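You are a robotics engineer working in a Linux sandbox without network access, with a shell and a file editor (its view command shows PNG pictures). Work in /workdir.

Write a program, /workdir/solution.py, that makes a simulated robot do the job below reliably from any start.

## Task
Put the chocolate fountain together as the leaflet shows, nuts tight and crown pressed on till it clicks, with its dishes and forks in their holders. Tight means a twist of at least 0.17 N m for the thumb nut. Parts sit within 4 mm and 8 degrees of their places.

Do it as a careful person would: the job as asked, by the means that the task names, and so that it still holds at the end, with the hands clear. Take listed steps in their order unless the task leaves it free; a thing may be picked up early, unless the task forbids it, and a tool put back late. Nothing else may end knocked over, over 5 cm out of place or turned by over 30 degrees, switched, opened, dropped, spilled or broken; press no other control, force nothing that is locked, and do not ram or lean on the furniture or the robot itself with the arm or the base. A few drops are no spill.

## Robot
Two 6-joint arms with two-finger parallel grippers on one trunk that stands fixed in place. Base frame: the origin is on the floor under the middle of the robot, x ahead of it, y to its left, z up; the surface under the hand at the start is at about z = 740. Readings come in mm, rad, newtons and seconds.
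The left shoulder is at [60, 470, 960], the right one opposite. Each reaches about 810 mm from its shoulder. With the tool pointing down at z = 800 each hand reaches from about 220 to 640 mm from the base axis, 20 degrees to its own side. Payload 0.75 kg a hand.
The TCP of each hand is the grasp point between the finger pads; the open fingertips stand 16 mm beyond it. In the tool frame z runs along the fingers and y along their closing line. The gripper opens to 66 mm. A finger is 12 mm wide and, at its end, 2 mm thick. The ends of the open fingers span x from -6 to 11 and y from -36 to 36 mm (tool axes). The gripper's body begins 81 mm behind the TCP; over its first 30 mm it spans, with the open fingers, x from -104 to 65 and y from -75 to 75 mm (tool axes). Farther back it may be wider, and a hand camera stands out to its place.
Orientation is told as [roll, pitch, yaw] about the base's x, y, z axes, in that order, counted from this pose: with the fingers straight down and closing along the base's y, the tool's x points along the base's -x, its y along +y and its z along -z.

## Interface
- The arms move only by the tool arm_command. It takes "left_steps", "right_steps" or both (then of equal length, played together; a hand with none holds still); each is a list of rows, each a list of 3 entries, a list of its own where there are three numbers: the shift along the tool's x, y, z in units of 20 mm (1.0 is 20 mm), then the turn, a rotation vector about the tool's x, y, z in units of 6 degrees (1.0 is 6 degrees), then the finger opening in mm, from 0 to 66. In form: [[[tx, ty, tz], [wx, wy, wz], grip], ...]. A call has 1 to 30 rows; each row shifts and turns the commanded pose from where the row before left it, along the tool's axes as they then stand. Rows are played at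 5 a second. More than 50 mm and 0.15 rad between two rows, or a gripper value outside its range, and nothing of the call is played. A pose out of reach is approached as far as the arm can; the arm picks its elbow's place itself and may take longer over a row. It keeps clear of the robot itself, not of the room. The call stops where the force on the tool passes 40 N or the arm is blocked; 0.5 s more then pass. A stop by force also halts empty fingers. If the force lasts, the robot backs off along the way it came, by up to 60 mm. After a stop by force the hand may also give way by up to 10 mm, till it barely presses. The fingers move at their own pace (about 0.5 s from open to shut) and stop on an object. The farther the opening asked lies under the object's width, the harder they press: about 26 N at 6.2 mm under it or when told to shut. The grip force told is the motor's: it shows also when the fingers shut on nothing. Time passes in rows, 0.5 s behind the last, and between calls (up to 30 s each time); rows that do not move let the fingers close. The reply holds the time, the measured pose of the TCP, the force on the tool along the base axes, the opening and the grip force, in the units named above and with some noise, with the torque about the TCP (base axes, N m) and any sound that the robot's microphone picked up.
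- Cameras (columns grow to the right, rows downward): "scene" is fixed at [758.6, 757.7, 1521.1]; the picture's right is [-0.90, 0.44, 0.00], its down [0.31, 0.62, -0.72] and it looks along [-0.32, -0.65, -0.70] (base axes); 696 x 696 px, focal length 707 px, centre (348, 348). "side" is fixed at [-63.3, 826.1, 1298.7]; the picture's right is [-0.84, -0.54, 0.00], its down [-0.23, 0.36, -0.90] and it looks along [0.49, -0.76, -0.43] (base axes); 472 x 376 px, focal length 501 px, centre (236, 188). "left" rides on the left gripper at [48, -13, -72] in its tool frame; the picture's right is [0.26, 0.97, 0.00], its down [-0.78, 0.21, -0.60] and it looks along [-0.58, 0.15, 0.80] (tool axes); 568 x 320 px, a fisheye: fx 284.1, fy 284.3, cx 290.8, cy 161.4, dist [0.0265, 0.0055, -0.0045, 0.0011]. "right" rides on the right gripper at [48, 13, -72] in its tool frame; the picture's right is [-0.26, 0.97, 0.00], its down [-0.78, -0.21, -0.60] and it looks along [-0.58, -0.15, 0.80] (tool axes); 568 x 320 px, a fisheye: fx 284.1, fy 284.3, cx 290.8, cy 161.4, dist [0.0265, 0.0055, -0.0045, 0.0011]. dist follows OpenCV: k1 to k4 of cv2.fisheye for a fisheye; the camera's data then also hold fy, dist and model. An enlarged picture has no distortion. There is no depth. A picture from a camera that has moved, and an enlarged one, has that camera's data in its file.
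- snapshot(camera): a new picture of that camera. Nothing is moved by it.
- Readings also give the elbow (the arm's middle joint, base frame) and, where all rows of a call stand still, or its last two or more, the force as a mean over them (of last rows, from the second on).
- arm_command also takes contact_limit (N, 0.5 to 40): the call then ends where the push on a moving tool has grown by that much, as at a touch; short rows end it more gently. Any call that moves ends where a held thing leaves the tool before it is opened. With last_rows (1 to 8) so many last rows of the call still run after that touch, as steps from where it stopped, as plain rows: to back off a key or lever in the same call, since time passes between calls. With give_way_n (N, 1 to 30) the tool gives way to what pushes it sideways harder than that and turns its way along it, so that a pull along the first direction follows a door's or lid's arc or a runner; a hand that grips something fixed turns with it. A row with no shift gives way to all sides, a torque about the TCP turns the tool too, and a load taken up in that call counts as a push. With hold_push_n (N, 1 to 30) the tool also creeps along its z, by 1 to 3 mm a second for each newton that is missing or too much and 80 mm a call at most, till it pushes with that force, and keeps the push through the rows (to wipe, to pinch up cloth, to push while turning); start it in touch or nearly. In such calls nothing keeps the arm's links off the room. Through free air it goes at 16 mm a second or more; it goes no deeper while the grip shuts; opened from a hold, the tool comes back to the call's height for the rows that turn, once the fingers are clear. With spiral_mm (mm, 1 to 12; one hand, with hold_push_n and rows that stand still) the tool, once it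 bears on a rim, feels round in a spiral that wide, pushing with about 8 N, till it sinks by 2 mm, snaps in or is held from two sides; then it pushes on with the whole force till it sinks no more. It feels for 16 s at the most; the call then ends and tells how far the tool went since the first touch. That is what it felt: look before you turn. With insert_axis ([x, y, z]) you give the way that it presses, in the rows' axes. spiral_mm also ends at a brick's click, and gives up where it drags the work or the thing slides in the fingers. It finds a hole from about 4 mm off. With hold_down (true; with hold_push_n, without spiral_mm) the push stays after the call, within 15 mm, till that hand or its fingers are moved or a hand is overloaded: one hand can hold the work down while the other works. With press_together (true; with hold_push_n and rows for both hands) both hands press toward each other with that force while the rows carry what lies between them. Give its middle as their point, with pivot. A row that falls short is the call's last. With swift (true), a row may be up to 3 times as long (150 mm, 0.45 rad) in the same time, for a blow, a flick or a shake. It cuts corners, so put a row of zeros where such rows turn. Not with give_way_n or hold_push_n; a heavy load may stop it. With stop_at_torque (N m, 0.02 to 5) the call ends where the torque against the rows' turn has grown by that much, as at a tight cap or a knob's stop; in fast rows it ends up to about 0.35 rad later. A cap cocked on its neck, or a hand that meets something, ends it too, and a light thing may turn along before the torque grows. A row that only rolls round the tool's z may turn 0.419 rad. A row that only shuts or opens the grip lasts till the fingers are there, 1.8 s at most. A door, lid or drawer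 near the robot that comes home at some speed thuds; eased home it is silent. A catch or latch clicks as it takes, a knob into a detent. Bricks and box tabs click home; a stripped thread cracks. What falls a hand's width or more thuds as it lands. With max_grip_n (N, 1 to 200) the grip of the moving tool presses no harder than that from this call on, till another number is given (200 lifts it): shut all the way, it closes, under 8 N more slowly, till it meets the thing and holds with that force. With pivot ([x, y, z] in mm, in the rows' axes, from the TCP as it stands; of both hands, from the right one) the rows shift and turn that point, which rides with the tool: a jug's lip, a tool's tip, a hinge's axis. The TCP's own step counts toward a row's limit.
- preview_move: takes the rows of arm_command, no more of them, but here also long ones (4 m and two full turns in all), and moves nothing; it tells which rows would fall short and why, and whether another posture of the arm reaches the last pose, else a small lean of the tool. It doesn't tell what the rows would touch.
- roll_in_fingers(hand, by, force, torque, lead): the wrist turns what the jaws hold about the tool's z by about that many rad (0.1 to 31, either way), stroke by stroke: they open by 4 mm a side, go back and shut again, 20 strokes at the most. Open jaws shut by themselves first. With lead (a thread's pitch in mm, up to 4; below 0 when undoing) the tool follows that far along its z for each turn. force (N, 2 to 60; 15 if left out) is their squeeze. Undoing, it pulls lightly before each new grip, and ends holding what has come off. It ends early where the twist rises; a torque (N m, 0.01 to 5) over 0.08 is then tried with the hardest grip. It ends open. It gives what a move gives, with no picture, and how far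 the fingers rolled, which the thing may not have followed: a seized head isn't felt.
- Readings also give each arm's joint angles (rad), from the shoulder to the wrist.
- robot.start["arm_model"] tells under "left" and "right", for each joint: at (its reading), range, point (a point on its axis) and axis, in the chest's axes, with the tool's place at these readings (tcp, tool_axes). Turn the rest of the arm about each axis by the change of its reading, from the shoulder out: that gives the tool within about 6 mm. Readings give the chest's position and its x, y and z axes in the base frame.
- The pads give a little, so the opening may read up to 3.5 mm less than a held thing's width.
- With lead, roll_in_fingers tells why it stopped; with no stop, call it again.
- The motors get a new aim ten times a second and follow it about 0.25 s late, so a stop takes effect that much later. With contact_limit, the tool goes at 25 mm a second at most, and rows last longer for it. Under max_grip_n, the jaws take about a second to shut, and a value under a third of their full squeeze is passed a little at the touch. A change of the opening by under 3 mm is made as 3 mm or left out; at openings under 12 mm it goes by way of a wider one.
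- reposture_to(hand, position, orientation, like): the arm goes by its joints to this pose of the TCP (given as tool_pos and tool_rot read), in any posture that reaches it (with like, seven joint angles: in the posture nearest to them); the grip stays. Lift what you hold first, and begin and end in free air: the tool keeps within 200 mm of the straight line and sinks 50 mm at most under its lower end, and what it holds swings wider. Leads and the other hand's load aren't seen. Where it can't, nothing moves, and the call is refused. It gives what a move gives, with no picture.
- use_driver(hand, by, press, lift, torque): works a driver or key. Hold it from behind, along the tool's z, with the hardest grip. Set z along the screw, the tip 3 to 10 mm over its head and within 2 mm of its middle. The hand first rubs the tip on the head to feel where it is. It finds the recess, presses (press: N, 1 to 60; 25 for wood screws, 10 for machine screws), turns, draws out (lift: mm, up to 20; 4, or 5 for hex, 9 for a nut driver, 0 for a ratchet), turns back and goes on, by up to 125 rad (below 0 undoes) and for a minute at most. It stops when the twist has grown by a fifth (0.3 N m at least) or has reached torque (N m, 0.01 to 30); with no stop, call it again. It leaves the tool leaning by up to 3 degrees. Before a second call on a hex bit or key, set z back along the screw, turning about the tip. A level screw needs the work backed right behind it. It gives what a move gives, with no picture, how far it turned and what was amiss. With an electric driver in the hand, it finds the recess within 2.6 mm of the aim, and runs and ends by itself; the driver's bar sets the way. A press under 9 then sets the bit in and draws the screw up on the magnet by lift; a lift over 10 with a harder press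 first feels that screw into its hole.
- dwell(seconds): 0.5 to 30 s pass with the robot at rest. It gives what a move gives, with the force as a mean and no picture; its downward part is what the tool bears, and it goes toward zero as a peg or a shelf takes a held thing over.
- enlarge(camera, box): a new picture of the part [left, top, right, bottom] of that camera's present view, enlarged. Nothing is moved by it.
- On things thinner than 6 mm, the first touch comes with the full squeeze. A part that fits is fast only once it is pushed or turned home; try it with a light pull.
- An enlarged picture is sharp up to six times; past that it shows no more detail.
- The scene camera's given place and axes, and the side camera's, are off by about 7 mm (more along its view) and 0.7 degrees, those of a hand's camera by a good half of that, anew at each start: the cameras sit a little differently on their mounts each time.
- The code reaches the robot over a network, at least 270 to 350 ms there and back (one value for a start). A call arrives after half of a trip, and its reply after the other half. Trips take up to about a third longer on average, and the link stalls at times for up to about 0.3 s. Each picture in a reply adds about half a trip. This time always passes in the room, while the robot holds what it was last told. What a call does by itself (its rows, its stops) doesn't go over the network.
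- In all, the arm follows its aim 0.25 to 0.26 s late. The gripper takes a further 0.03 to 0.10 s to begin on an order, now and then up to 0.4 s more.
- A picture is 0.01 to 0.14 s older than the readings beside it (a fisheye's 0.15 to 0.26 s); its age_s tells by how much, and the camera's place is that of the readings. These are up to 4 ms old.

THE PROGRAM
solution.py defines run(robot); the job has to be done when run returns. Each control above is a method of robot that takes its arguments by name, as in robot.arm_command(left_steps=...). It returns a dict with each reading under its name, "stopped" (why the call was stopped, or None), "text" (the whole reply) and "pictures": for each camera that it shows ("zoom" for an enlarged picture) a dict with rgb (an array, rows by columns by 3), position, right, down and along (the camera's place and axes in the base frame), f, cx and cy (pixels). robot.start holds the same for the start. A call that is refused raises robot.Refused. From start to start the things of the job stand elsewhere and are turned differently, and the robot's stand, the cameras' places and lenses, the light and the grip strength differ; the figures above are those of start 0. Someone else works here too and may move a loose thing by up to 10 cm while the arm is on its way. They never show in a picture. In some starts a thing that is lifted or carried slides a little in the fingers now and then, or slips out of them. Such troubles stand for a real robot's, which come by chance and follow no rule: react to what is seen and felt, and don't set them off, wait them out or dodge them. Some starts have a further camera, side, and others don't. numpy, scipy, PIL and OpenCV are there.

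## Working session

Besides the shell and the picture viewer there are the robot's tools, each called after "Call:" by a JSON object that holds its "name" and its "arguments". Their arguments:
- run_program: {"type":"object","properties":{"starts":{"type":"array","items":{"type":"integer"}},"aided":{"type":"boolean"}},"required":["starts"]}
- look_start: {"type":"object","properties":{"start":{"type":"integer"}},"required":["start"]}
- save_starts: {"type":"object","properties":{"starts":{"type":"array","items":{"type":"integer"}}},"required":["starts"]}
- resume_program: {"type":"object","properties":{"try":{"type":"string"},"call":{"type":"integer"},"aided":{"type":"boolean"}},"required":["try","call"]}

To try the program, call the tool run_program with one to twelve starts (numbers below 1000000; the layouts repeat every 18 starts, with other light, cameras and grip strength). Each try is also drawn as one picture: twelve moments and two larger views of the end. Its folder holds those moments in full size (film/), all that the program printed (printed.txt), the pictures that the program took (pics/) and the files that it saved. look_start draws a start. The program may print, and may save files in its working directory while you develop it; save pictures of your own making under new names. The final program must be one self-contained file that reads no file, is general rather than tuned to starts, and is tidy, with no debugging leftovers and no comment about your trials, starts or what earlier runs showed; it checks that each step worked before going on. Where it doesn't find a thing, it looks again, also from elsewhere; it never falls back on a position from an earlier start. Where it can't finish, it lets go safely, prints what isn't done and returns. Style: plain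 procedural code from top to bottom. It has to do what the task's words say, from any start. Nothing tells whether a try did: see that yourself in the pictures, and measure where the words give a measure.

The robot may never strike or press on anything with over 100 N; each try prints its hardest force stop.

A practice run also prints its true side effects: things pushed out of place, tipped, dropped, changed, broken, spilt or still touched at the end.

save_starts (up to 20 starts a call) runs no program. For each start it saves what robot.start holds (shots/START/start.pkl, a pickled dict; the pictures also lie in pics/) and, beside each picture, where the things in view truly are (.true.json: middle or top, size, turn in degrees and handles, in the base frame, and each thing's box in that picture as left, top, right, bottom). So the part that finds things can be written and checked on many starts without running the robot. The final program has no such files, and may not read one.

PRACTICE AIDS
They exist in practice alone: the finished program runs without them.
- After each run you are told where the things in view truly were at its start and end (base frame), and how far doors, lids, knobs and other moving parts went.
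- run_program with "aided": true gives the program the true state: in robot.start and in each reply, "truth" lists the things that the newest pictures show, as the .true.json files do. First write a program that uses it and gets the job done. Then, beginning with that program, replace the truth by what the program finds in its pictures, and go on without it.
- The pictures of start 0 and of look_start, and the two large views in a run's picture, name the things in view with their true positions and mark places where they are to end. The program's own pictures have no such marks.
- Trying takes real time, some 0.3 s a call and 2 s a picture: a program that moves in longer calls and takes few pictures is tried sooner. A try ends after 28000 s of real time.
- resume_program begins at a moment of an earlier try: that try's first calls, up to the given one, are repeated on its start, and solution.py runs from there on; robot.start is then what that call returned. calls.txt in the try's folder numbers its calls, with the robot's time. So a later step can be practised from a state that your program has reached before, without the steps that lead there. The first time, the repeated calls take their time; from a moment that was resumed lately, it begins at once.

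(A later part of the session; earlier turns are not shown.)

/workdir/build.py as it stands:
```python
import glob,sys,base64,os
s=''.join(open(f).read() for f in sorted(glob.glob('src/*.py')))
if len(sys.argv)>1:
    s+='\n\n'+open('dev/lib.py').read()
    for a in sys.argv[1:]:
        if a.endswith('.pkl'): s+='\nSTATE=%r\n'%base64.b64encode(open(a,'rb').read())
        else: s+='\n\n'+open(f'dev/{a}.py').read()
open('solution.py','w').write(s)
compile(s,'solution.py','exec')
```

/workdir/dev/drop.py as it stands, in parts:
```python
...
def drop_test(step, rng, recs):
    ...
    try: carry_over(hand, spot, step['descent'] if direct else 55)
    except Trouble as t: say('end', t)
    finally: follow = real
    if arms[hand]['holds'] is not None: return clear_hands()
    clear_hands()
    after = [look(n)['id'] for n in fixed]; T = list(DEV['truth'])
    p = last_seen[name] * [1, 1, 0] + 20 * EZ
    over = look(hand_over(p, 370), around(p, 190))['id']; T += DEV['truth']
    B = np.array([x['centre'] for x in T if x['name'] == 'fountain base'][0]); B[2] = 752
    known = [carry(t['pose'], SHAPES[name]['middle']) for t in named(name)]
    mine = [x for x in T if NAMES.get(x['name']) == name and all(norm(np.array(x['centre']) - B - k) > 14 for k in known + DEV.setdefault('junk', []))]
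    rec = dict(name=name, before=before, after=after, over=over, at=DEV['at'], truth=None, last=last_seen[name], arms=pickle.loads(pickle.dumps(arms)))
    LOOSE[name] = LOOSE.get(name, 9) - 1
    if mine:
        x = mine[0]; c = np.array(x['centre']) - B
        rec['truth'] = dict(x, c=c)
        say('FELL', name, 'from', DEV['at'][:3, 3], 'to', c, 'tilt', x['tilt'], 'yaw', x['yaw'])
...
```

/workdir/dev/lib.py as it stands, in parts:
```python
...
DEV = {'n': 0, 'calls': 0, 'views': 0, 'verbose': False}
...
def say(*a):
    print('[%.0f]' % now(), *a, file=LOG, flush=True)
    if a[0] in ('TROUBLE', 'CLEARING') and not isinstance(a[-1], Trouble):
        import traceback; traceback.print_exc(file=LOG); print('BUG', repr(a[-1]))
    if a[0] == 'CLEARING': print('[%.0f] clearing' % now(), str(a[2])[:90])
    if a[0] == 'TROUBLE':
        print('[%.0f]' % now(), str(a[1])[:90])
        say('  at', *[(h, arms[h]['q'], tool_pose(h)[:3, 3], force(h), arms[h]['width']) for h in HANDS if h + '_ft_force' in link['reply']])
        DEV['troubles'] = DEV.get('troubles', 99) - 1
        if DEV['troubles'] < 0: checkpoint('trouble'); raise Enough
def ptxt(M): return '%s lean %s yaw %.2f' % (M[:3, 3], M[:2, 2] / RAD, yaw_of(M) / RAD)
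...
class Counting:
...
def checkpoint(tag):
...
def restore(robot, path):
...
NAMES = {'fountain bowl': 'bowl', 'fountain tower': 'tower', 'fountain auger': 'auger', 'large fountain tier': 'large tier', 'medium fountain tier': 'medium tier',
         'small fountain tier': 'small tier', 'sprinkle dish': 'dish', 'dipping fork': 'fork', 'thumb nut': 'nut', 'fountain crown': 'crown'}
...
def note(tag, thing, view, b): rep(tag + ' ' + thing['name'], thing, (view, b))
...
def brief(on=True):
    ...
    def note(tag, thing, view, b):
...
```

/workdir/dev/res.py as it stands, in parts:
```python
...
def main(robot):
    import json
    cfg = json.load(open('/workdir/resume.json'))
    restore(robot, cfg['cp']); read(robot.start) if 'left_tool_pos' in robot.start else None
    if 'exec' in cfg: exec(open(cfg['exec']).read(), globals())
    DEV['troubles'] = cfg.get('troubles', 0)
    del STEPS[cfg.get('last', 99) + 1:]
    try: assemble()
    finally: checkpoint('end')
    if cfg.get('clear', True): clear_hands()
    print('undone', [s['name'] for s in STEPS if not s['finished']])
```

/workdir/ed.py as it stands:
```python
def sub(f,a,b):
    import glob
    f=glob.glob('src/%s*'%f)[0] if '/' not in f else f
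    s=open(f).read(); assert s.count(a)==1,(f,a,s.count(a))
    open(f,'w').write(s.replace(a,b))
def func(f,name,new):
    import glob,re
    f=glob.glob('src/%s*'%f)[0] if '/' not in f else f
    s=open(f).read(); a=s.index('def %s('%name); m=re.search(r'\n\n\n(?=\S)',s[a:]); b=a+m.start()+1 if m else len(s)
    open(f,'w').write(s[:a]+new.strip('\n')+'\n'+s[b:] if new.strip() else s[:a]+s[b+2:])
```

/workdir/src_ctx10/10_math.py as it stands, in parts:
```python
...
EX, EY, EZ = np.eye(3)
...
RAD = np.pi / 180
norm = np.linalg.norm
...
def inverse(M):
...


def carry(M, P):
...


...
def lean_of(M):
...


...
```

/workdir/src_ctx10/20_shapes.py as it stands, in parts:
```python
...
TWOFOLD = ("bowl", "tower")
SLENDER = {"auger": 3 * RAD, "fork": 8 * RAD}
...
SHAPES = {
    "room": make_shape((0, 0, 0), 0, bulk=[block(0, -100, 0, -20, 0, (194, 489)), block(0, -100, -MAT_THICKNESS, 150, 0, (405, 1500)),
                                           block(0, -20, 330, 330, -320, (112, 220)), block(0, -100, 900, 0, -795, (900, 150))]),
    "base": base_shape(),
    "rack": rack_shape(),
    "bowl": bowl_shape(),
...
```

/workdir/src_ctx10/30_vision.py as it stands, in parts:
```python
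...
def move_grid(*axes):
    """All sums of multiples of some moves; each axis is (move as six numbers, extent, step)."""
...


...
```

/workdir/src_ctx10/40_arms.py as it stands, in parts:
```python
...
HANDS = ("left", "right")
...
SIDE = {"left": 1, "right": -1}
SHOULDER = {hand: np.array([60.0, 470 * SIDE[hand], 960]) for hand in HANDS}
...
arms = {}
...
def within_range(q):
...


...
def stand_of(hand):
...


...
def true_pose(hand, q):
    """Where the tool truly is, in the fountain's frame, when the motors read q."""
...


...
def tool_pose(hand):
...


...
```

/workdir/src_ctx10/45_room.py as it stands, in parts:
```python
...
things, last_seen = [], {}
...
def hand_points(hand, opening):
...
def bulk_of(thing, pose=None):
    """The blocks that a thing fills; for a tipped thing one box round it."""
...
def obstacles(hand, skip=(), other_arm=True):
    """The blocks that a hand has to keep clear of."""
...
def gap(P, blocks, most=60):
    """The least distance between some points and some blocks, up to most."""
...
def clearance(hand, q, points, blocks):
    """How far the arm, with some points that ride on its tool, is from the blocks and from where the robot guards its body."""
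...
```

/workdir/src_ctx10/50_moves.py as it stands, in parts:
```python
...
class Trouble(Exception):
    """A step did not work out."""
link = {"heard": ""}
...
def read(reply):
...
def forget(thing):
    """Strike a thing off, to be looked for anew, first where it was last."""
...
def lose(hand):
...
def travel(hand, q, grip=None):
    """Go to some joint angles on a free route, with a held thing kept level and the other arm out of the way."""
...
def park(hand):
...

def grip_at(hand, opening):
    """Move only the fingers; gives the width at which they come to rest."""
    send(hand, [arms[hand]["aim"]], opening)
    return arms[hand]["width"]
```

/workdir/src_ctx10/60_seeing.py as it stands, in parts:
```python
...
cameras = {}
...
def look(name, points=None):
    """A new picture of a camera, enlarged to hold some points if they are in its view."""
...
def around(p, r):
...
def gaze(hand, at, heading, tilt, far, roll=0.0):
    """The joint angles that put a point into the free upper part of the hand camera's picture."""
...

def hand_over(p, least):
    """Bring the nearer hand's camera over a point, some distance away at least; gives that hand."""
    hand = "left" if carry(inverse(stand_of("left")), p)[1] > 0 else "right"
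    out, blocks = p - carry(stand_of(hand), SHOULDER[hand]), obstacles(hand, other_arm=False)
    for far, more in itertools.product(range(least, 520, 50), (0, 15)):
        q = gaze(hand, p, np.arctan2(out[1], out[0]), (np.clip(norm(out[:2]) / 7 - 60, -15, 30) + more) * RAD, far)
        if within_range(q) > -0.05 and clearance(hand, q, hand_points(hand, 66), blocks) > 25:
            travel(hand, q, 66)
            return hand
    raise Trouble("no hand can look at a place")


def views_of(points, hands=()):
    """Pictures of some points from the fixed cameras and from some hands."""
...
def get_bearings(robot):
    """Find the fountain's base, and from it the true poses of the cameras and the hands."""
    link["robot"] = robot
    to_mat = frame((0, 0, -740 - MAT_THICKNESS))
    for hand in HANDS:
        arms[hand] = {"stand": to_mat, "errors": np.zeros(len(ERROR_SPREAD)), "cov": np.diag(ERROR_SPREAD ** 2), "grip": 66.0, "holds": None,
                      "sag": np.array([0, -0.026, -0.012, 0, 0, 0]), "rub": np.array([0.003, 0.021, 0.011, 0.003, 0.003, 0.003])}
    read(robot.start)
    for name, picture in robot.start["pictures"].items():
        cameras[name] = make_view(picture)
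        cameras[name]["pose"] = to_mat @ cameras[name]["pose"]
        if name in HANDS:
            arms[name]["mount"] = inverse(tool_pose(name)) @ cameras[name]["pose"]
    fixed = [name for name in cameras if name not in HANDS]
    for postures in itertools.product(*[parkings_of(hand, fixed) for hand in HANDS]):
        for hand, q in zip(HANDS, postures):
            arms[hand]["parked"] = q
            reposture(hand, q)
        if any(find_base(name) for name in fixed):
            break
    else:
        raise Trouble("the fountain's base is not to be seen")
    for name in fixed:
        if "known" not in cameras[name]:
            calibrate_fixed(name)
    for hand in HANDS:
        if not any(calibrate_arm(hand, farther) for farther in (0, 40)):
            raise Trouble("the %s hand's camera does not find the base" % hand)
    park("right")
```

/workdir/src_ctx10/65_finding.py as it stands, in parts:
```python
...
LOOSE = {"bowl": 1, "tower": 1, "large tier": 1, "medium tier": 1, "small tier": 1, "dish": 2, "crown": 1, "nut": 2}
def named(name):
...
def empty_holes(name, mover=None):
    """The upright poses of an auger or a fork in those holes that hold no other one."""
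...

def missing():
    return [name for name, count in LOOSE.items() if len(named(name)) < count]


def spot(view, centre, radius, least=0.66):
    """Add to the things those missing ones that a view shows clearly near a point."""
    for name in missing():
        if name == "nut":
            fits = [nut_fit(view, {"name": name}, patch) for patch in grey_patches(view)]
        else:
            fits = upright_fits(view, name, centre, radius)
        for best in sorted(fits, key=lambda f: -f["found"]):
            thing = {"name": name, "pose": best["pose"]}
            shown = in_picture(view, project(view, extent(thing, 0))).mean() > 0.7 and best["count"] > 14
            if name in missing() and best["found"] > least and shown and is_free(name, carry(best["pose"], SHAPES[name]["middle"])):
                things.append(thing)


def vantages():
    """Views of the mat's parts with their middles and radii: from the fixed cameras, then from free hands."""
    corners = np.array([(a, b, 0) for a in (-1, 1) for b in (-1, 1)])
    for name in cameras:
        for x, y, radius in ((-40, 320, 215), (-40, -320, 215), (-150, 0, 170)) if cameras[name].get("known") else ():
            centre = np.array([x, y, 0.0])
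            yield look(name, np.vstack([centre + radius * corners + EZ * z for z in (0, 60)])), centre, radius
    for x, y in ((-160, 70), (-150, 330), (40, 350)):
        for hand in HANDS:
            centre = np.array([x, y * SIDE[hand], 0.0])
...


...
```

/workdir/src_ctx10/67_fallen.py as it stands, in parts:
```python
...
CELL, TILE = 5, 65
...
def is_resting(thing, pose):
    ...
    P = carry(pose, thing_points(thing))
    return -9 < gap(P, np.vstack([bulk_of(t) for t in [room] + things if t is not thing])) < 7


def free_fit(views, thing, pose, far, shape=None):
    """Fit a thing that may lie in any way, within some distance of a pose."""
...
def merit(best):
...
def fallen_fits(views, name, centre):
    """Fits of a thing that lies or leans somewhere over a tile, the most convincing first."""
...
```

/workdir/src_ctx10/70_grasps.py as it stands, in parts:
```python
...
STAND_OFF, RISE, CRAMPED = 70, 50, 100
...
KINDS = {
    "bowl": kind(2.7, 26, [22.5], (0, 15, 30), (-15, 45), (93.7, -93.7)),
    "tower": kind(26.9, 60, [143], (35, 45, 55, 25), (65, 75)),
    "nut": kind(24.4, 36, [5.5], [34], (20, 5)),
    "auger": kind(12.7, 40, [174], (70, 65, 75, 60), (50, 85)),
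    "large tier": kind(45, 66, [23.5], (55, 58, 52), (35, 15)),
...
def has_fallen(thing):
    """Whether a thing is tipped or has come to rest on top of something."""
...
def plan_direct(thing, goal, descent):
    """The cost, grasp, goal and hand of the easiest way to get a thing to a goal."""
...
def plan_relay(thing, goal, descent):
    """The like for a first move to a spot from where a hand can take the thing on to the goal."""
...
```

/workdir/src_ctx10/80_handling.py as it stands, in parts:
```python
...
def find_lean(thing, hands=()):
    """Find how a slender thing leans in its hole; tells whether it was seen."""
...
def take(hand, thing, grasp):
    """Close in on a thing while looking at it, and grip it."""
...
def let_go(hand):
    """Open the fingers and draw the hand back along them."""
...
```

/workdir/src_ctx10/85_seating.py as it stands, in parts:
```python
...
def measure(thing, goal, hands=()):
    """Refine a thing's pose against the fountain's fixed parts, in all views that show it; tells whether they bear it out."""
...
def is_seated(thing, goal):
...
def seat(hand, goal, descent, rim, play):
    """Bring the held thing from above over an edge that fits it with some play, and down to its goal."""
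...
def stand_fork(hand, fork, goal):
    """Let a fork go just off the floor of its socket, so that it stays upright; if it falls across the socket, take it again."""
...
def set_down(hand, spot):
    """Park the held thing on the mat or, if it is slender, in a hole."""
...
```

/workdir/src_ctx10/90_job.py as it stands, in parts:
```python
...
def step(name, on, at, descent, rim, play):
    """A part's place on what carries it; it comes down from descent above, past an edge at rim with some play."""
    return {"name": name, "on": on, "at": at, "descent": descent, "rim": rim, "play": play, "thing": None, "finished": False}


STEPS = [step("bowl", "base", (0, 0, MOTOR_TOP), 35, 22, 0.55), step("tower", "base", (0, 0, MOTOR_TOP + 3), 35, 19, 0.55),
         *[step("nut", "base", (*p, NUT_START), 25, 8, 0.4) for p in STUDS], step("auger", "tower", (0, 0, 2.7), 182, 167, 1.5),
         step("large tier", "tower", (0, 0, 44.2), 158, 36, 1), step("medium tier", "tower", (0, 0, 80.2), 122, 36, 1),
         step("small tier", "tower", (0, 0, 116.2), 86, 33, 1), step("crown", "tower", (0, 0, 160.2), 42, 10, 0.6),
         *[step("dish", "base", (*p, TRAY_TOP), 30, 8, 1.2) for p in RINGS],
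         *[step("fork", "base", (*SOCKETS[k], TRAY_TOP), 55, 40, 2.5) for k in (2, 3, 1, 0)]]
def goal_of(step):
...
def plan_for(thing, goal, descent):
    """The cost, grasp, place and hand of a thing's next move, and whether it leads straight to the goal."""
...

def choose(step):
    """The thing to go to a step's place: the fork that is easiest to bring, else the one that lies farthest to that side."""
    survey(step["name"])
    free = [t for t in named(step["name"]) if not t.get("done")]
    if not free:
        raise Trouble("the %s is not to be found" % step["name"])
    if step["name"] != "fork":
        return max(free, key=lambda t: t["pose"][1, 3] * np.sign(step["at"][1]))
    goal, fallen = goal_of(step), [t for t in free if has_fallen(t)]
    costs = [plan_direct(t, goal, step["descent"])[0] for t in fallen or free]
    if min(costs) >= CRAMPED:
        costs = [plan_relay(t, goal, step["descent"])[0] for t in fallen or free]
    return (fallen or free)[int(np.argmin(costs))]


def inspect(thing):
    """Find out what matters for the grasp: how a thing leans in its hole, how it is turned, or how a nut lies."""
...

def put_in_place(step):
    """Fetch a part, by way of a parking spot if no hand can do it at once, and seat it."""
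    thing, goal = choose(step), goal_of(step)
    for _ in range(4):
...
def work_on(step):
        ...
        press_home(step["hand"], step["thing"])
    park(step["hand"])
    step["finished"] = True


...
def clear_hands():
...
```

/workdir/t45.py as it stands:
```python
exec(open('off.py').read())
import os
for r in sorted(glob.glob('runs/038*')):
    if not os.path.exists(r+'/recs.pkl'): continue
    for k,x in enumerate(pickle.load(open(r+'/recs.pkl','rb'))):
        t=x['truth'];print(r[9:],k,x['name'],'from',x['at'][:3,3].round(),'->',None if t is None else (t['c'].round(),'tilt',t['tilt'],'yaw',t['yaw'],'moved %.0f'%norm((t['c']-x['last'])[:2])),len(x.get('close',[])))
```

View /workdir/pics/m1.png

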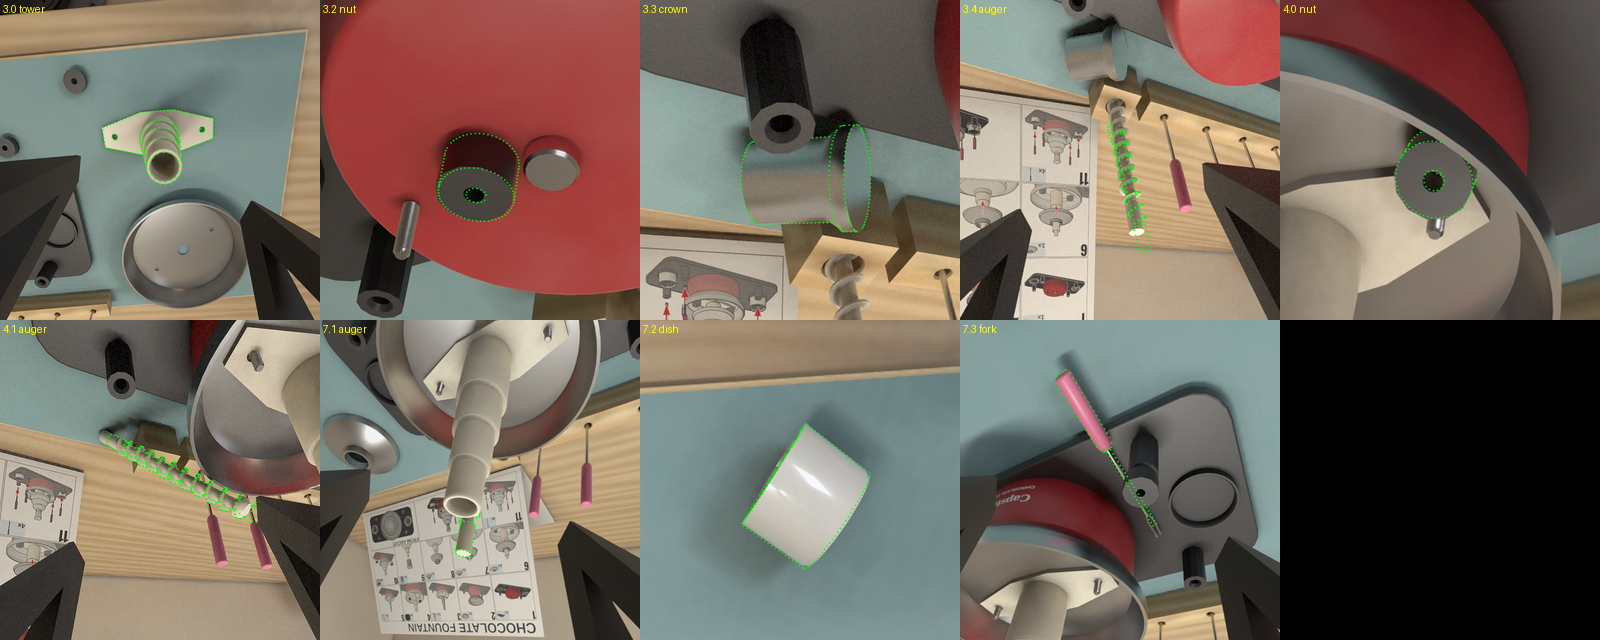

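```bash
cd /workdir && cat > e1.py <<'EOF'
from ed import *
func('60','hand_over','''
def hand_over(p, least, aside=0):
    """Bring the nearer hand's camera over a point, some distance away at least and, if asked, turned aside; gives that hand."""
    hand = "left" if carry(inverse(stand_of("left")), p)[1] > 0 else "right"
    out, blocks = p - carry(stand_of(hand), SHOULDER[hand]), obstacles(hand, other_arm=False)
    for far, swung, more in itertools.product(range(least, 520, 50), (aside, -aside, 0), (0, 15)):
        q = gaze(hand, p, np.arctan2(out[1], out[0]) + swung * RAD, (np.clip(norm(out[:2]) / 7 - 60, -15, 30) + more + aside / 4) * RAD, far)
        if within_range(q) > -0.05 and clearance(hand, q, hand_points(hand, 66), blocks) > 25:
            travel(hand, q, 66)
            return hand
    raise Trouble("no hand can look at a place")
''')
sub('50','''def grip_at(''','''def park_both():
    for hand in HANDS:
        park(hand)


def grip_at(''')
func('65','missing','''
def missing():
    return [name for name, count in dict(LOOSE, auger=1, fork=4).items() if len(named(name)) < count]
''')
sub('65','''    for name in missing():
        if name == "nut":''','''    for name in [name for name in missing() if name in LOOSE]:
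        if name == "nut":''')
func('65','vantages','''
def fixed_vantages():
    """Views of the mat's parts from the fixed cameras, with their middles and radii."""
    corners = np.array([(a, b, 0) for a in (-1, 1) for b in (-1, 1)])
    for name in cameras:
        for x, y, radius in ((-40, 320, 215), (-40, -320, 215), (-150, 0, 170)) if cameras[name].get("known") else ():
            centre = np.array([x, y, 0.0])
            yield look(name, np.vstack([centre + radius * corners + EZ * z for z in (0, 60)])), centre, radius


def hand_vantages():
    for x, y in ((-160, 70), (-150, 330), (40, 350)):
        for hand in HANDS:
            centre = np.array([x, y * SIDE[hand], 0.0])
            yield look(hand_over(centre, 370), around(centre, 170)), centre, 220
''')
func('65','survey','''
def spot_from(vantages, least=0.66):
    """Look for upright things from one vantage after another, as long as any is missing; gives those that were used."""
    used = []
    while set(missing()) & set(LOOSE) and (vantage := next(vantages, None)):
        spot(*vantage, least)
        used.append(vantage)
    return used
''')
sub('67','''    return -9 < gap(P, np.vstack([bulk_of(t) for t in [room] + things if t is not thing])) < 7''',
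'''    return -14 < gap(P, np.vstack([bulk_of(t) for t in [room] + things if t is not thing])) < 9''')
s=open('src/67_fallen.py').read()
s+='''

def find_on_tile(name, tile):
    """Add a lost thing to the things if it lies on a tile, as a second look from another side must bear out."""
    shape = SHAPES[name]
    park_both()
    points = around(tile + 40 * EZ, 1.3 * TILE + shape["size"])
    views = views_of(points) + [look(hand_over(tile + 20 * EZ, 330), points)]
    fits = fallen_fits(views, name, tile)
    say("TILE", name, tile, ["%.2f n%d" % (f["found"], f["count"]) for f in fits], [v["id"] for v in views])
    if fits and merit(fits[0]) > 0.3:
        middle = carry(fits[0]["pose"], shape["middle"])
        views.append(look(hand_over(middle, int(170 + shape["size"]), 50), around(middle, shape["size"] + 25)))
        for best in fallen_fits(views, name, middle)[:2]:
            thing = {"name": name, "pose": best["pose"]}
            close = free_fit(views[-1:], thing, best["pose"], 2)
            note("fallen", thing, views[-1], best); note("fallen close", thing, views[-1], close)
            if best["found"] > 0.45 and merit(close) > 0.38:
                return things.append(thing)


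def find_fallen(name):
    """Search the table tile by tile, outward from where a lost thing was last."""
    for offset in sorted(move_grid((EX, 240, 120), (EY, 240, 120)), key=norm):
        tile = last_seen[name] * [1, 1, 0] + offset
        if name in missing() and -290 < tile[0] < 290 and abs(tile[1]) < 560:
            try:
                find_on_tile(name, tile)
            except Trouble as trouble:
                say("NOLOOK", trouble)


def find_in_places(name, goal):
    """Look for a lost thing at its goal and, if it is slender, in the holes that take it, as far as it was near them."""
    for pose in [goal] + (empty_holes(name) if name in SLENDER else []):
        if name in missing() and name in last_seen and norm((last_seen[name] - pose[:3, 3])[:2]) < 90:
            thing, hands = {"name": name, "pose": pose}, [hand_over(carry(pose, SHAPES[name]["middle"]), 250)]
            if find_lean(thing, hands) if name in SLENDER else measure(thing, pose, hands):
                things.append(thing)


def survey(name, goal):
    """Look about until all things are known, above all those of a name that is wanted at a goal."""
    find_in_places(name, goal)
    if missing():
        park_both()
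    seen = spot_from(fixed_vantages())
    if name in missing() and name in last_seen:
        find_fallen(name)
    seen += spot_from(hand_vantages())
    spot_from(iter(seen), 0.55)
'''
open('src/67_fallen.py','w').write(s)
sub('90','''"thing": None, "finished": False}''','''"thing": None, "hand": "left", "finished": False}''')
func('90','choose','''
def choose(step):
    """The thing to go to a step's place: one that is there, else the fork that is easiest to bring, or the one farthest to that side."""
    goal = goal_of(step)
    survey(step["name"], goal)
    free = [t for t in named(step["name"]) if not t.get("done")]
    if not free:
        raise Trouble("the %s is not to be found" % step["name"])
    free = [t for t in free if norm((t["pose"] - goal)[:2, 3]) < 15] or [t for t in free if has_fallen(t)] or free
    if step["name"] != "fork":
        return max(free, key=lambda t: t["pose"][1, 3] * np.sign(step["at"][1]))
    costs = [plan_direct(t, goal, step["descent"])[0] for t in free]
    if min(costs) >= CRAMPED:
        costs = [plan_relay(t, goal, step["descent"])[0] for t in free]
    return free[int(np.argmin(costs))]
''')
sub('90','''        for hand in HANDS:
            park(hand)
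        find_lean(thing)''','''        park_both()
        find_lean(thing)''')
func('90','put_in_place','''
def bring(thing, step):
    """Fetch a part, by way of a parking spot if no hand can do it at once, and seat it."""
    goal = goal_of(step)
    for _ in range(4):
        inspect(thing)
        plan = plan_for(thing, goal, step["descent"])
        if plan[0] >= CRAMPED:
            break
        _, grasp, spot, hand, direct = plan
        say("PLAN", step["name"], hand, "direct" if direct else "relay", "%.1f" % plan[0], thing["pose"][:3, 3], spot[:3, 3])
        take(hand, thing, grasp)
        lift(hand)
        if direct:
            step["hand"], link["heard"] = hand, ""
            goal = seat(hand, goal, step["descent"], step["rim"], step["play"])
            if thing["name"] == "fork":
                stand_fork(hand, thing, goal)
            else:
                let_go(hand)
            if not measure(thing, goal, [hand]):
                forget(thing)
                raise Trouble("the %s is not seen in its place" % thing["name"])
            if not is_seated(thing, goal):
                raise Trouble("the %s has not stayed in its place" % thing["name"])
            return
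        set_down(hand, spot)
    raise Trouble("no hand can bring the %s to its place" % step["name"])
''')
sub('90','''        put_in_place(step)
''','''        thing = choose(step)
        if step["name"] == "fork" or not is_seated(thing, goal_of(step)):
            bring(thing, step)
        thing.update(done=True, landmark=thing["name"] in TWOFOLD)
        step["thing"] = thing
''')
sub('90','''    park(step["hand"])
''','''    park_both()
''')
EOF
python3 e1.py && cat > dev/inject.py <<'EOF'
# resume (or start) with drops injected: resume.json has "drops": {step index: [share of the carry, ...]} (negative: share of the lift)
brief()
def truth_of(name):
    T = DEV.get('truth', []); B = [x['centre'] for x in T if x['name'] == 'fountain base']
    if B: DEV['B'] = np.array(B[0]) * [1, 1, 0] + [0, 0, 752]
    return [(np.round(np.array(x['centre']) - DEV.get('B', 0)).tolist(), x['tilt'], x['yaw']) for x in T if NAMES.get(x['name']) == name]
def with_drop(fn, lifting):
    def g(hand, *a):
        global follow
        todo = DEV.get('drops', [])
        if not todo or (todo[0] < 0) != lifting or arms[hand]['holds'] is None: return fn(hand, *a)
        real, name = follow, arms[hand]['holds']['name']
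        def cut(h, path, *a, **k):
            if h != hand or lifting and true_pose(h, path[-1])[2, 3] < tool_pose(h)[2, 3] + 30: return real(h, path, *a, **k)
            n = int(abs(todo.pop(0)) * (len(path) - 3)) + 1
            real(h, path[:n], rest=False, free=False)
            say('DROP', name, ptxt(arms[h]['holds']['pose'])); lose(h)
            real(h, path[n:n + 3], KINDS[name]['opening'], free=False)
            DEV['fell'] = name; DEV['troubles'] += 1
            raise Trouble('dropped ' + name)
        follow = cut
        try: return fn(hand, *a)
        finally: follow = real
    return g
carry_over, lift = with_drop(carry_over, False), with_drop(lift, True)
_survey = survey
def survey(name, goal):
    lost = name in missing() and name in last_seen
    if lost:
        for n in cameras:
            if n not in HANDS: look(n); say('TRUTH', name, truth_of(name))
        checkpoint('lost%d' % DEV['calls'])
    _survey(name, goal)
    if lost: say('SURVEYED', name, [(np.round(carry(t['pose'], SHAPES[name]['middle'])).tolist(), round(lean_of(t['pose']) / RAD)) for t in named(name)])
def main(robot):
    import json
    cfg = json.load(open('/workdir/resume.json')); n = re.findall(r'\d+', os.getcwd())[-1]
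    cfg.update(cfg.get('starts', {}).get(n, {}))
    if cfg.get('cp'): restore(robot, cfg['cp']); read(robot.start) if 'left_tool_pos' in robot.start else None
    else: get_bearings(robot); checkpoint('cal')
    if 'exec' in cfg: exec(open(cfg['exec']).read(), globals())
    for k in cfg['steps']:
        DEV['drops'] = list(cfg.get('drops', {}).get(str(k), [])); DEV['troubles'] = cfg.get('troubles', 2)
        try:
            for _ in range(6):
                try: work_on(STEPS[k]); checkpoint('%02d' % k); print('step', k, 'ok'); break
                except Exception as t: say('TROUBLE', t); clear_hands()
        except Enough:
            print('step', k, 'given up'); DEV['troubles'] = 9; clear_hands()
            if cfg.get('stop'): break
EOF
cat > resume.json <<'EOF'
{"cp":"/workdir/runs/040_start110/cp_10.pkl","steps":[11,12,13,14],"drops":{"11":[0.5],"12":[0.05],"13":[0.9]},"troubles":1}
EOF
grep CHECKPOINT runs/040_start110/log.txt | tail -12; python3 build.py inject
```

```text
[1571] CHECKPOINT 09p call 862
[1580] CHECKPOINT 09 call 864
[1624] CHECKPOINT 10p call 894
[1633] CHECKPOINT 10 call 896
[1814] CHECKPOINT 11p call 989
[1825] CHECKPOINT 11 call 991
[1896] CHECKPOINT 12p call 1041
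[1911] CHECKPOINT 12 call 1044
[1989] CHECKPOINT 13p call 1095
[2000] CHECKPOINT 13 call 1097
[2080] CHECKPOINT 14p call 1150
[2091] CHECKPOINT 14 call 1152
```

Call:
{"name": "resume_program", "arguments": {"try": "040_start110", "call": 896, "aided": true}}

```text
start 110: the program ran to its end; ended at 1848 s after 63 calls; force stops 0; side effects: none; picture: runs/042_start110/film.png
truly, at the start (base frame, mm): fountain bowl middle [595.0, 357.0, 770.0], turned 102.0 degrees; fountain tower middle [357.0, 308.0, 837.0], turned 103.0 degrees; fountain auger middle [660.0, -30.0, 845.0], turned -90.0 degrees; large fountain tier middle [595.0, -280.0, 769.0], turned -90.0 degrees; medium fountain tier middle [401.0, -383.0, 769.0], turned 45.0 degrees; small fountain tier middle [388.0, -219.0, 769.0], turned 101.0 degrees; sprinkle dish middle [364.0, -12.0, 770.0], turned -175.0 degrees; sprinkle dish middle [380.0, -100.0, 770.0], turned 77.0 degrees; dipping fork middle [659.0, 208.0, 831.0], turned -90.0 degrees; dipping fork middle [661.0, 153.0, 831.0], turned -90.0 degrees; dipping fork middle [659.0, 88.0, 831.0], turned -90.0 degrees; dipping fork middle [659.0, 28.0, 831.0], turned -90.0 degrees; thumb nut middle [442.0, 292.0, 759.0], turned -80.0 degrees; thumb nut middle [450.0, 363.0, 759.0], turned 79.0 degrees; fountain crown middle [316.0, 68.0, 775.0], turned -98.0 degrees; fountain base middle [515.0, 30.0, 798.0], turned -90.0 degrees
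truly, at the end (base frame, mm): fountain bowl middle [500.0, 34.0, 840.0], turned 92.0 degrees; fountain tower middle [500.0, 34.0, 910.0], turned 92.0 degrees; large fountain tier middle [500.0, 34.0, 886.0], turned -74.0 degrees; medium fountain tier middle [500.0, 35.0, 922.0], turned -28.0 degrees; small fountain tier middle [500.0, 34.0, 958.0], turned 13.0 degrees; sprinkle dish middle [498.0, 186.0, 782.0], turned 111.0 degrees; sprinkle dish middle [504.0, -118.0, 782.0], turned 123.0 degrees; dipping fork middle [339.0, 51.0, 761.0], turned 96.0 degrees; dipping fork middle [663.0, 155.0, 831.0], turned -97.0 degrees; dipping fork middle [659.0, 85.0, 831.0], turned -97.0 degrees; dipping fork middle [659.0, 25.0, 831.0], turned -97.0 degrees; thumb nut middle [502.0, -23.0, 837.0], turned -35.0 degrees; thumb nut middle [499.0, 89.0, 837.0], turned -70.0 degrees; fountain crown middle [500.0, 34.0, 1008.0], turned -3.0 degrees
[1725] dropped fork
BUG TypeError("can't multiply sequence by non-int of type 'numpy.bool'")
[1812] can't multiply sequence by non-int of type 'numpy.bool'
BUG TypeError("can't multiply sequence by non-int of type 'numpy.bool'")
[1839] can't multiply sequence by non-int of type 'numpy.bool'
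step 11 given up
BUG TypeError("can't multiply sequence by non-int of type 'numpy.bool'")
[1839] can't multiply sequence by non-int of type 'numpy.bool'
BUG TypeError("can't multiply sequence by non-int of type 'numpy.bool'")
[1839] can't multiply sequence by non-int of type 'numpy.bool'
step 12 given up
BUG TypeError("can't multiply sequence by non-int of type 'numpy.bool'")
[1839] can't multiply sequence by non-int of type 'numpy.bool'
BUG TypeError("can't multiply sequence by non-int of type 'numpy.bool'")
[1839] can't multiply sequence by non-int of type 'numpy.bool'
step 13 given up
BUG TypeError("can't multiply sequence by non-int of type 'numpy.bool'")
[1839] can't multiply sequence by non-int of type 'numpy.bool'
BUG TypeError("can't multiply sequence by non-int of type 'numpy.bool'")
[1839] can't multiply sequence by non-int of type 'numpy.bool'
step 14 given up
```

```bash
cd /workdir && cut -c1-220 runs/042_start110/log.txt | sed -n 1,60p | grep -v "^   TEXT" | head -50; ls runs/042_start110 runs/042_start110/ov | tr '\n' ' '
```

```text
[1633] BASE 0.80 666 [ 0.03  0.01 -0.  ] lean [-0. -0.] yaw 0.02
[1633] lean fork scene o1 0.90 n184 [164.87 174.48   0.26] lean [-2.39 -4.11] yaw -0.71
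[1633] lean fork side o2 0.90 n184 [164.87 174.48   0.26] lean [-2.39 -4.11] yaw -0.71
[1633] PLAN fork left relay 2.2 [164.87 174.48   0.26] [ -64. -124.   12.]
[1691] close fork left o3 0.84 n103 [165.33 174.27  -0.16] lean [-2.4  -4.31] yaw -0.74
[1694] close fork left o4 0.81 n109 [165.72 173.78  -0.51] lean [-2.37 -4.39] yaw -0.66
[1704] miss [-0.04 -0.65  3.06] width 10.8
[1709] held fork left o5 0.94 n97 [165.31 172.72  51.59] lean [-0.13 -0.05] yaw -0.52
[1718] swing fork scene o6 0.89 n150 [-132.38  225.98  109.1 ] lean [0.96 0.16] yaw 55.01
[1718] swing fork side o7 0.89 n150 [-132.38  225.98  109.1 ] lean [0.96 0.16] yaw 55.01
[1723] DROP fork [-87.83  15.87 147.13] lean [0.54 0.26] yaw 31.26
[1725] TROUBLE dropped fork
[1725]   at ('left', array([-1.05,  0.37,  1.31,  0.51,  0.82, -0.82]), array([-90.42, -35.22, 296.  ]), array([-0.3,  0.7, -2. ]), 31.9) ('right', array([-0.05, -0.45,  1.85,  0.  ,  1.5 , -0.  ]), array([-185.23, -517.
[1735] BASE 0.80 666 [-0.  0. -0.] lean [-0. -0.] yaw -0.00
[1735] TRUTH fork [([339.0, 51.0, 761.0], 95, 96.0), ([663.0, 155.0, 831.0], 5, -97.0), ([659.0, 85.0, 831.0], 5, -97.0), ([659.0, 25.0, 831.0], 5, -97.0)]
[1735] TRUTH fork [([339.0, 51.0, 761.0], 95, 96.0), ([663.0, 155.0, 831.0], 5, -97.0), ([659.0, 85.0, 831.0], 5, -97.0), ([659.0, 25.0, 831.0], 5, -97.0)]
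[1735] CHECKPOINT lost926 call 926
[1745] TILE fork [-87.09  16.22   0.  ] ['0.60 n140', '0.58 n157', '0.58 n131', '0.51 n166'] [15, 16, 17]
[1762] fallen fork left o8 0.70 n138 [-86.26  13.43   1.33] lean [ 0.72 57.29] yaw -0.71
[1762] fallen close fork left o9 0.55 n53 [-86.9   12.66   1.81] lean [-0.06 57.27] yaw 0.07
[1762] fallen fork left o10 0.51 n218 [-88.79 171.7    2.03] lean [ -0.12 -57.28] yaw -0.28
[1762] fallen close fork left o11 0.62 n50 [-87.1  171.85  -0.73] lean [  0.07 -57.29] yaw 0.04
[1796] TILE fork [-207.09   16.22    0.  ] ['0.83 n139', '0.68 n146', '0.65 n143', '0.54 n144'] [19, 20, 21]
[1812] fallen fork left o12 0.80 n238 [-83.    14.68  16.05] lean [-56.91   4.27] yaw 126.76
[1812] fallen close fork left o13 0.80 n97 [-82.86  14.37  15.09] lean [-56.94   4.38] yaw 124.62
[1812] SURVEYED fork [([159.0, -7.0, 79.0], 0), ([161.0, 53.0, 79.0], 0), ([162.0, 113.0, 79.0], 0), ([-161.0, 21.0, 9.0], 95)]
[1812] TROUBLE can't multiply sequence by non-int of type 'numpy.bool'
Traceback (most recent call last):
  File "solution.py", line 2445, in main
    try: work_on(STEPS[k]); checkpoint('%02d' % k); print('step', k, 'ok'); break
         ~~~~~~~^^^^^^^^^^
  File "solution.py", line 2199, in work_on
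    thing = choose(step)
  File "solution.py", line 2151, in choose
    costs = [plan_direct(t, goal, step["descent"])[0] for t in free]
             ~~~~~~~~~~~^^^^^^^^^^^^^^^^^^^^^^^^^^
  File "solution.py", line 1649, in plan_direct
    return min([(*plan_carry(hand, thing, goal, descent), hand) for hand in HANDS], key=lambda plan: plan[0])
                  ~~~~~~~~~~^^^^^^^^^^^^^^^^^^^^^^^^^^^^
  File "solution.py", line 1592, in plan_carry
    for rank, grasp in enumerate(grasps_for(thing)):
                                 ~~~~~~~~~~^^^^^^^
  File "solution.py", line 1585, in grasps_for
    rolls = [np.eye(4)] + [turned(np.eye(4), EZ * np.pi, PAD)] * (SHAPES[thing["name"]]["middle"][2] > 50)
                          ~~~~~~~~~~~~~~~~~~~~~~~~~~~~~~~~~~~~~^~~~~~~~~~~~~~~~~~~~~~~~~~~~~~~~~~~~~~~~~~~
TypeError: can't multiply sequence by non-int of type 'numpy.bool'
[1812]   at ('left', array([-1.3 ,  0.34,  1.72,  0.45,  0.98, -1.48]), array([-250.2 ,   24.65,  147.47]), array([ 0.3, -2.2, -0.4]), 65.9) ('right', array([-0.05, -0.45,  1.85,  0.  ,  1.5 , -0.  ]), array([-185.09, -5
[1839] BASE 0.80 666 [ 0. -0. -0.] lean [-0. -0.] yaw 0.00
[1839] TROUBLE can't multiply sequence by non-int of type 'numpy.bool'
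Traceback (most recent call last):
runs/042_start110: calls.txt cp_lost926.pkl cp_trouble.pkl film film.png log.txt ov pics printed.txt solution.py views.pkl  runs/042_start110/ov: 001_scene_lean.jpg 002_side_lean.jpg 003_left_close.jpg 004_left_close.jpg 005_left_held.jpg 006_scene_swing.jpg 007_side_swing.jpg 008_left_fallen.jpg 009_left_fallen_close.jpg 010_left_fallen.jpg 011_left_fallen_close.jpg 012_left_fallen.jpg 013_left_fallen_close.jpg 
```

```bash
cd /workdir && python3 - <<'EOF'
from ed import *
sub('70','''* (SHAPES[thing["name"]]["middle"][2] > 50)''','''* int(SHAPES[thing["name"]]["middle"][2] > 50)''')
EOF
python3 build.py; cat geo0.py | head -20; cat dry.py; python3 t45.py 2>&1 | cut -c1-150 | tail -60
```

```text
import pickle,json,glob,time,sys
for f in sorted(glob.glob('src/*.py')): exec(compile(open(f).read(),f,'exec'))
from show import show
np.set_printoptions(suppress=True,linewidth=200,precision=2)
shp=make_shape
def truth(s):
    allt={}
    for f in glob.glob(f'shots/{s}/pics/*.true.json'):
        for x in json.load(open(f))['things']: allt[(x['name'],tuple(x['centre']))]=x
    return list(allt.values())
def draw(v,uvs,im=None,col=(0,255,0)):
    im=v['rgb'].copy() if im is None else im
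    for p in uvs:
        if abs(p[0])<5000 and abs(p[1])<5000: cv2.circle(im,(int(round(p[0]*16)),int(round(p[1]*16))),12,col,-1,cv2.LINE_AA,4)
    return im
def rpose(r,h):
    a=r[h+'_tool_rot'];return frame(r[h+'_tool_pos'],turn(EZ*a[2])@turn(EY*a[1])@turn(EX*a[0])@DOWN)
exec(open('off.py').read())
def say(*a):
    if a[0] in('PLAN','TROUBLE'): print('  ',*a)
def note(*a):pass
def checkpoint(t):pass
def force(h):return 0
CL={'min':99}
def send(hand,aims,grips=None):
    a=arms[hand];a['aim']=a['q']=np.array(aims[-1])
    if grips is not None: a['width']=a['grip']=float(np.ravel(grips)[-1])
    if a['holds'] is not None: a['holds']['pose']=tool_pose(hand)@a['holds']['in hand'];a['width']=KINDS[a['holds']['name']]['width']
    CL['rows']=CL.get('rows',0)+len(aims)+4
def lag(*a):return 0
def look_closely(h,t,d):CL['t']=t
def grip_at(h,o,f=200):
    arms[h]['width']=o if o else KINDS[CL['t']['name']]['width'];return arms[h]['width']
def find_in_hand(h):return True
def find_lean(t,h=()):pass
def show_fork(h):pass
def find_swing(h):return True
def reposture(h,q):pass
def tru(n):return []
def survey(n):pass
def follow_base():pass
def measure(t,g,h=()):
    if not any(arms[k]['holds'] is t for k in HANDS): t['pose']=g.copy()
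    return True
def is_seated(t,g):return True
def look(*a):return None
def look_from_above(t):pass
def grey_patches(*a):return []
def seek(v,t,p,*a,**k):return {'pose':p,'found':1,'count':99}
def best_yaw(v,t,p):return p
def accept(*a):pass
def tighten(hand,nut):
    H=stroke_headings(hand,nut);travel(hand, angles_for(hand, backed(nut_grip(nut, H[-1]), STAND_OFF)), NUT_OPEN);nut['pose'][2,3]=78;print('   strokes',H[[0,-1]])
def has_clicked():
    CL['c']=not CL.get('c',True);return CL['c']
_ph=press_home
def press_home(h,c):
    global has_clicked
    k=has_clicked;has_clicked=lambda:True
    try:_ph(h,c)
    finally:has_clicked=k
for s in eval(sys.argv[1]):
    layout(s);t0=time.time();CL['rows']=0;print('start',s)
    T=truth(s);B=np.array([x['centre'] for x in T if x['name']=='fountain base'][0],float);B[2]=752
    for x in T:
        if x['name']=='thumb nut' and x['tilt']>10:
            c=np.array(x['centre'])-B;n=min(named('nut'),key=lambda t:norm(t['pose'][:2,3]-c[:2]));R=turn(-EY*x['tilt']*RAD);n['pose']=frame(c-R@[0,0,7],R)
    for t in things:
        if t['name'] in SLENDER: t['pose']=frame(t['pose'][:3,3])
    for st in STEPS: st.update(thing=None,finished=False)
    del STEPS[int(sys.argv[2]) if len(sys.argv)>2 else 99:]
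    assemble();clear_hands()
    print(' undone',[st['name'] for st in STEPS if not st['finished']],'%.0fs'%(time.time()-t0),'rows',CL['rows'])
start0 0 tower from [-37. 125. 136.] -> (array([-28., 289.,  59.]), 'tilt', 65, 'yaw', 139.0, 'moved 164') 3
start0 1 nut from [-131.  159.  105.] -> (array([-129.,  158.,    7.]), 'tilt', 0, 'yaw', -81.0, 'moved 3') 3
start0 2 nut from [-221.  160.   49.] -> (array([-175.,  158.,    7.]), 'tilt', 180, 'yaw', 102.0, 'moved 51') 3
start0 3 crown from [-147.  211.   58.] -> (array([-147.,  212.,   23.]), 'tilt', 0, 'yaw', -37.0, 'moved 1') 3
start0 4 auger from [ 40.  -4. 224.] -> (array([ 41.,  -3., 163.]), 'tilt', 0, 'yaw', -71.0, 'moved 2') 3
start13 0 nut from [-14.  66. 130.] -> (array([-16.,  66.,  84.]), 'tilt', 22, 'yaw', -173.0, 'moved 2') 3
start13 1 auger from [-23. -33. 308.] -> (array([-176.,  -83.,    9.]), 'tilt', 90, 'yaw', -47.0, 'moved 161') 3
start13 2 large tier from [ 18. -32. 319.] -> (array([ 40., -64., 116.]), 'tilt', 132, 'yaw', 177.0, 'moved 39') 3
start13 3 small tier from [ -67. -166.  177.] -> (array([ -70., -174.,   40.]), 'tilt', 44, 'yaw', -5.0, 'moved 9') 3
start13 4 crown from [-195.    1.   76.] -> (array([-163.,   23.,   19.]), 'tilt', 84, 'yaw', 152.0, 'moved 39') 3
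start13 5 dish from [-10. 157.  36.] -> (array([ -5., 155.,  36.]), 'tilt', 15, 'yaw', -45.0, 'moved 5') 3
start13 6 fork from [145. 119.  62.] -> (array([141., 122.,  79.]), 'tilt', 4, 'yaw', -90.0, 'moved 3') 3
start17 0 tower from [ -2.  45. 147.] -> (array([-92.,  10., 127.]), 'tilt', 70, 'yaw', -89.0, 'moved 98') 3
start17 1 dish from [-106. -167.   98.] -> (array([-185., -192.,   18.]), 'tilt', 180, 'yaw', -21.0, 'moved 83') 3
start17 2 crown from [-107.  173.  212.] -> (array([-946.,  983., -733.]), 'tilt', 84, 'yaw', 104.0, 'moved 1166') 0
start17 3 small tier from [ -78. -295.   86.] -> (array([ -78., -295.,   17.]), 'tilt', 0, 'yaw', -85.0, 'moved 0') 3
start3 0 tower from [-121.  311.   59.] -> (array([-120.,  312.,   85.]), 'tilt', 0, 'yaw', -90.0, 'moved 0') 3
start3 1 nut from [-126.  172.   82.] -> (array([-125.,  173.,    7.]), 'tilt', 0, 'yaw', -50.0, 'moved 1') 3
start3 2 nut from [-10. -23. 120.] -> (array([ -8., -22.,  77.]), 'tilt', 0, 'yaw', 168.0, 'moved 2') 3
start3 3 crown from [-34. -51. 172.] -> (array([112., -91.,  23.]), 'tilt', 72, 'yaw', 34.0, 'moved 153') 3
start3 4 auger from [144. -59.  88.] -> (array([144., -60.,  93.]), 'tilt', 0, 'yaw', -73.0, 'moved 1') 3
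start3 5 dish from [-105.   13.  113.] -> (array([-190.,   15.,   18.]), 'tilt', 180, 'yaw', 108.0, 'moved 85') 3
start4 0 nut from [-16.  69. 119.] -> (array([-16.,  65.,  84.]), 'tilt', 21, 'yaw', -4.0, 'moved 4') 3
start4 1 auger from [ 76. -37. 211.] -> (array([114., -69.,  73.]), 'tilt', 139, 'yaw', -169.0, 'moved 51') 3
start4 2 nut from [-175. -152.   63.] -> (array([-171., -152.,    7.]), 'tilt', 0, 'yaw', 160.0, 'moved 4') 3
start5 0 tower from [-34.  58. 180.] -> (array([ 59., -18., 116.]), 'tilt', 78, 'yaw', 59.0, 'moved 119') 3
start5 1 dish from [-34.  58. 180.] -> (array([-144., -162.,   18.]), 'tilt', 0, 'yaw', -95.0, 'moved 50') 3
start5 2 dish from [-153.  153.   44.] -> (array([-154.,  154.,   18.]), 'tilt', 0, 'yaw', 56.0, 'moved 1') 3
start5 3 crown from [-194.   35.   81.] -> (array([-194.,   34.,   23.]), 'tilt', 0, 'yaw', 18.0, 'moved 1') 3
start5 4 small tier from [ -47. -146.  181.] -> (array([ -46., -134.,   48.]), 'tilt', 21, 'yaw', 68.0, 'moved 12') 3
start6 0 tower from [-29. 141. 119.] -> (array([-172.,  230.,   20.]), 'tilt', 94, 'yaw', 45.0, 'moved 169') 3
start6 1 nut from [-130.  305.  109.] -> (array([-127.,  302.,    7.]), 'tilt', 0, 'yaw', 48.0, 'moved 4') 3
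start6 2 nut from [-148.  150.   93.] -> (array([-150.,  159.,   13.]), 'tilt', 90, 'yaw', 61.0, 'moved 9') 3
start6 3 auger from [110. -22. 120.] -> (array([110., -26.,  93.]), 'tilt', 0, 'yaw', -95.0, 'moved 2') 3
start6 4 dish from [ -2. 152.  59.] -> (array([ -1., 152.,  30.]), 'tilt', 0, 'yaw', 171.0, 'moved 1') 3
start7 0 nut from [-61. 122. 131.] -> (array([-213.,  129.,    7.]), 'tilt', 0, 'yaw', 123.0, 'moved 152') 3
start7 1 auger from [ 41. -21. 244.] -> (array([ 37., -20., 166.]), 'tilt', 0, 'yaw', -77.0, 'moved 4') 3
start7 2 dish from [-31. 169. 137.] -> (array([-163.,  341.,   26.]), 'tilt', 90, 'yaw', 141.0, 'moved 217') 3
start7 3 fork from [ 21. 103. 148.] -> (array([-56.,  99.,  18.]), 'tilt', 90, 'yaw', -87.0, 'moved 76') 3
start9 0 tower from [-22.  24. 144.] -> (array([-136.,   11.,   78.]), 'tilt', 103, 'yaw', -90.0, 'moved 115') 3
start9 1 nut from [-81. 306.  72.] -> (array([-80., 305.,   7.]), 'tilt', 0, 'yaw', 3.0, 'moved 1') 3
start9 2 auger from [ 82. -21. 162.] -> (array([ 53.,  -9., 163.]), 'tilt', 0, 'yaw', -85.0, 'moved 30') 3
```

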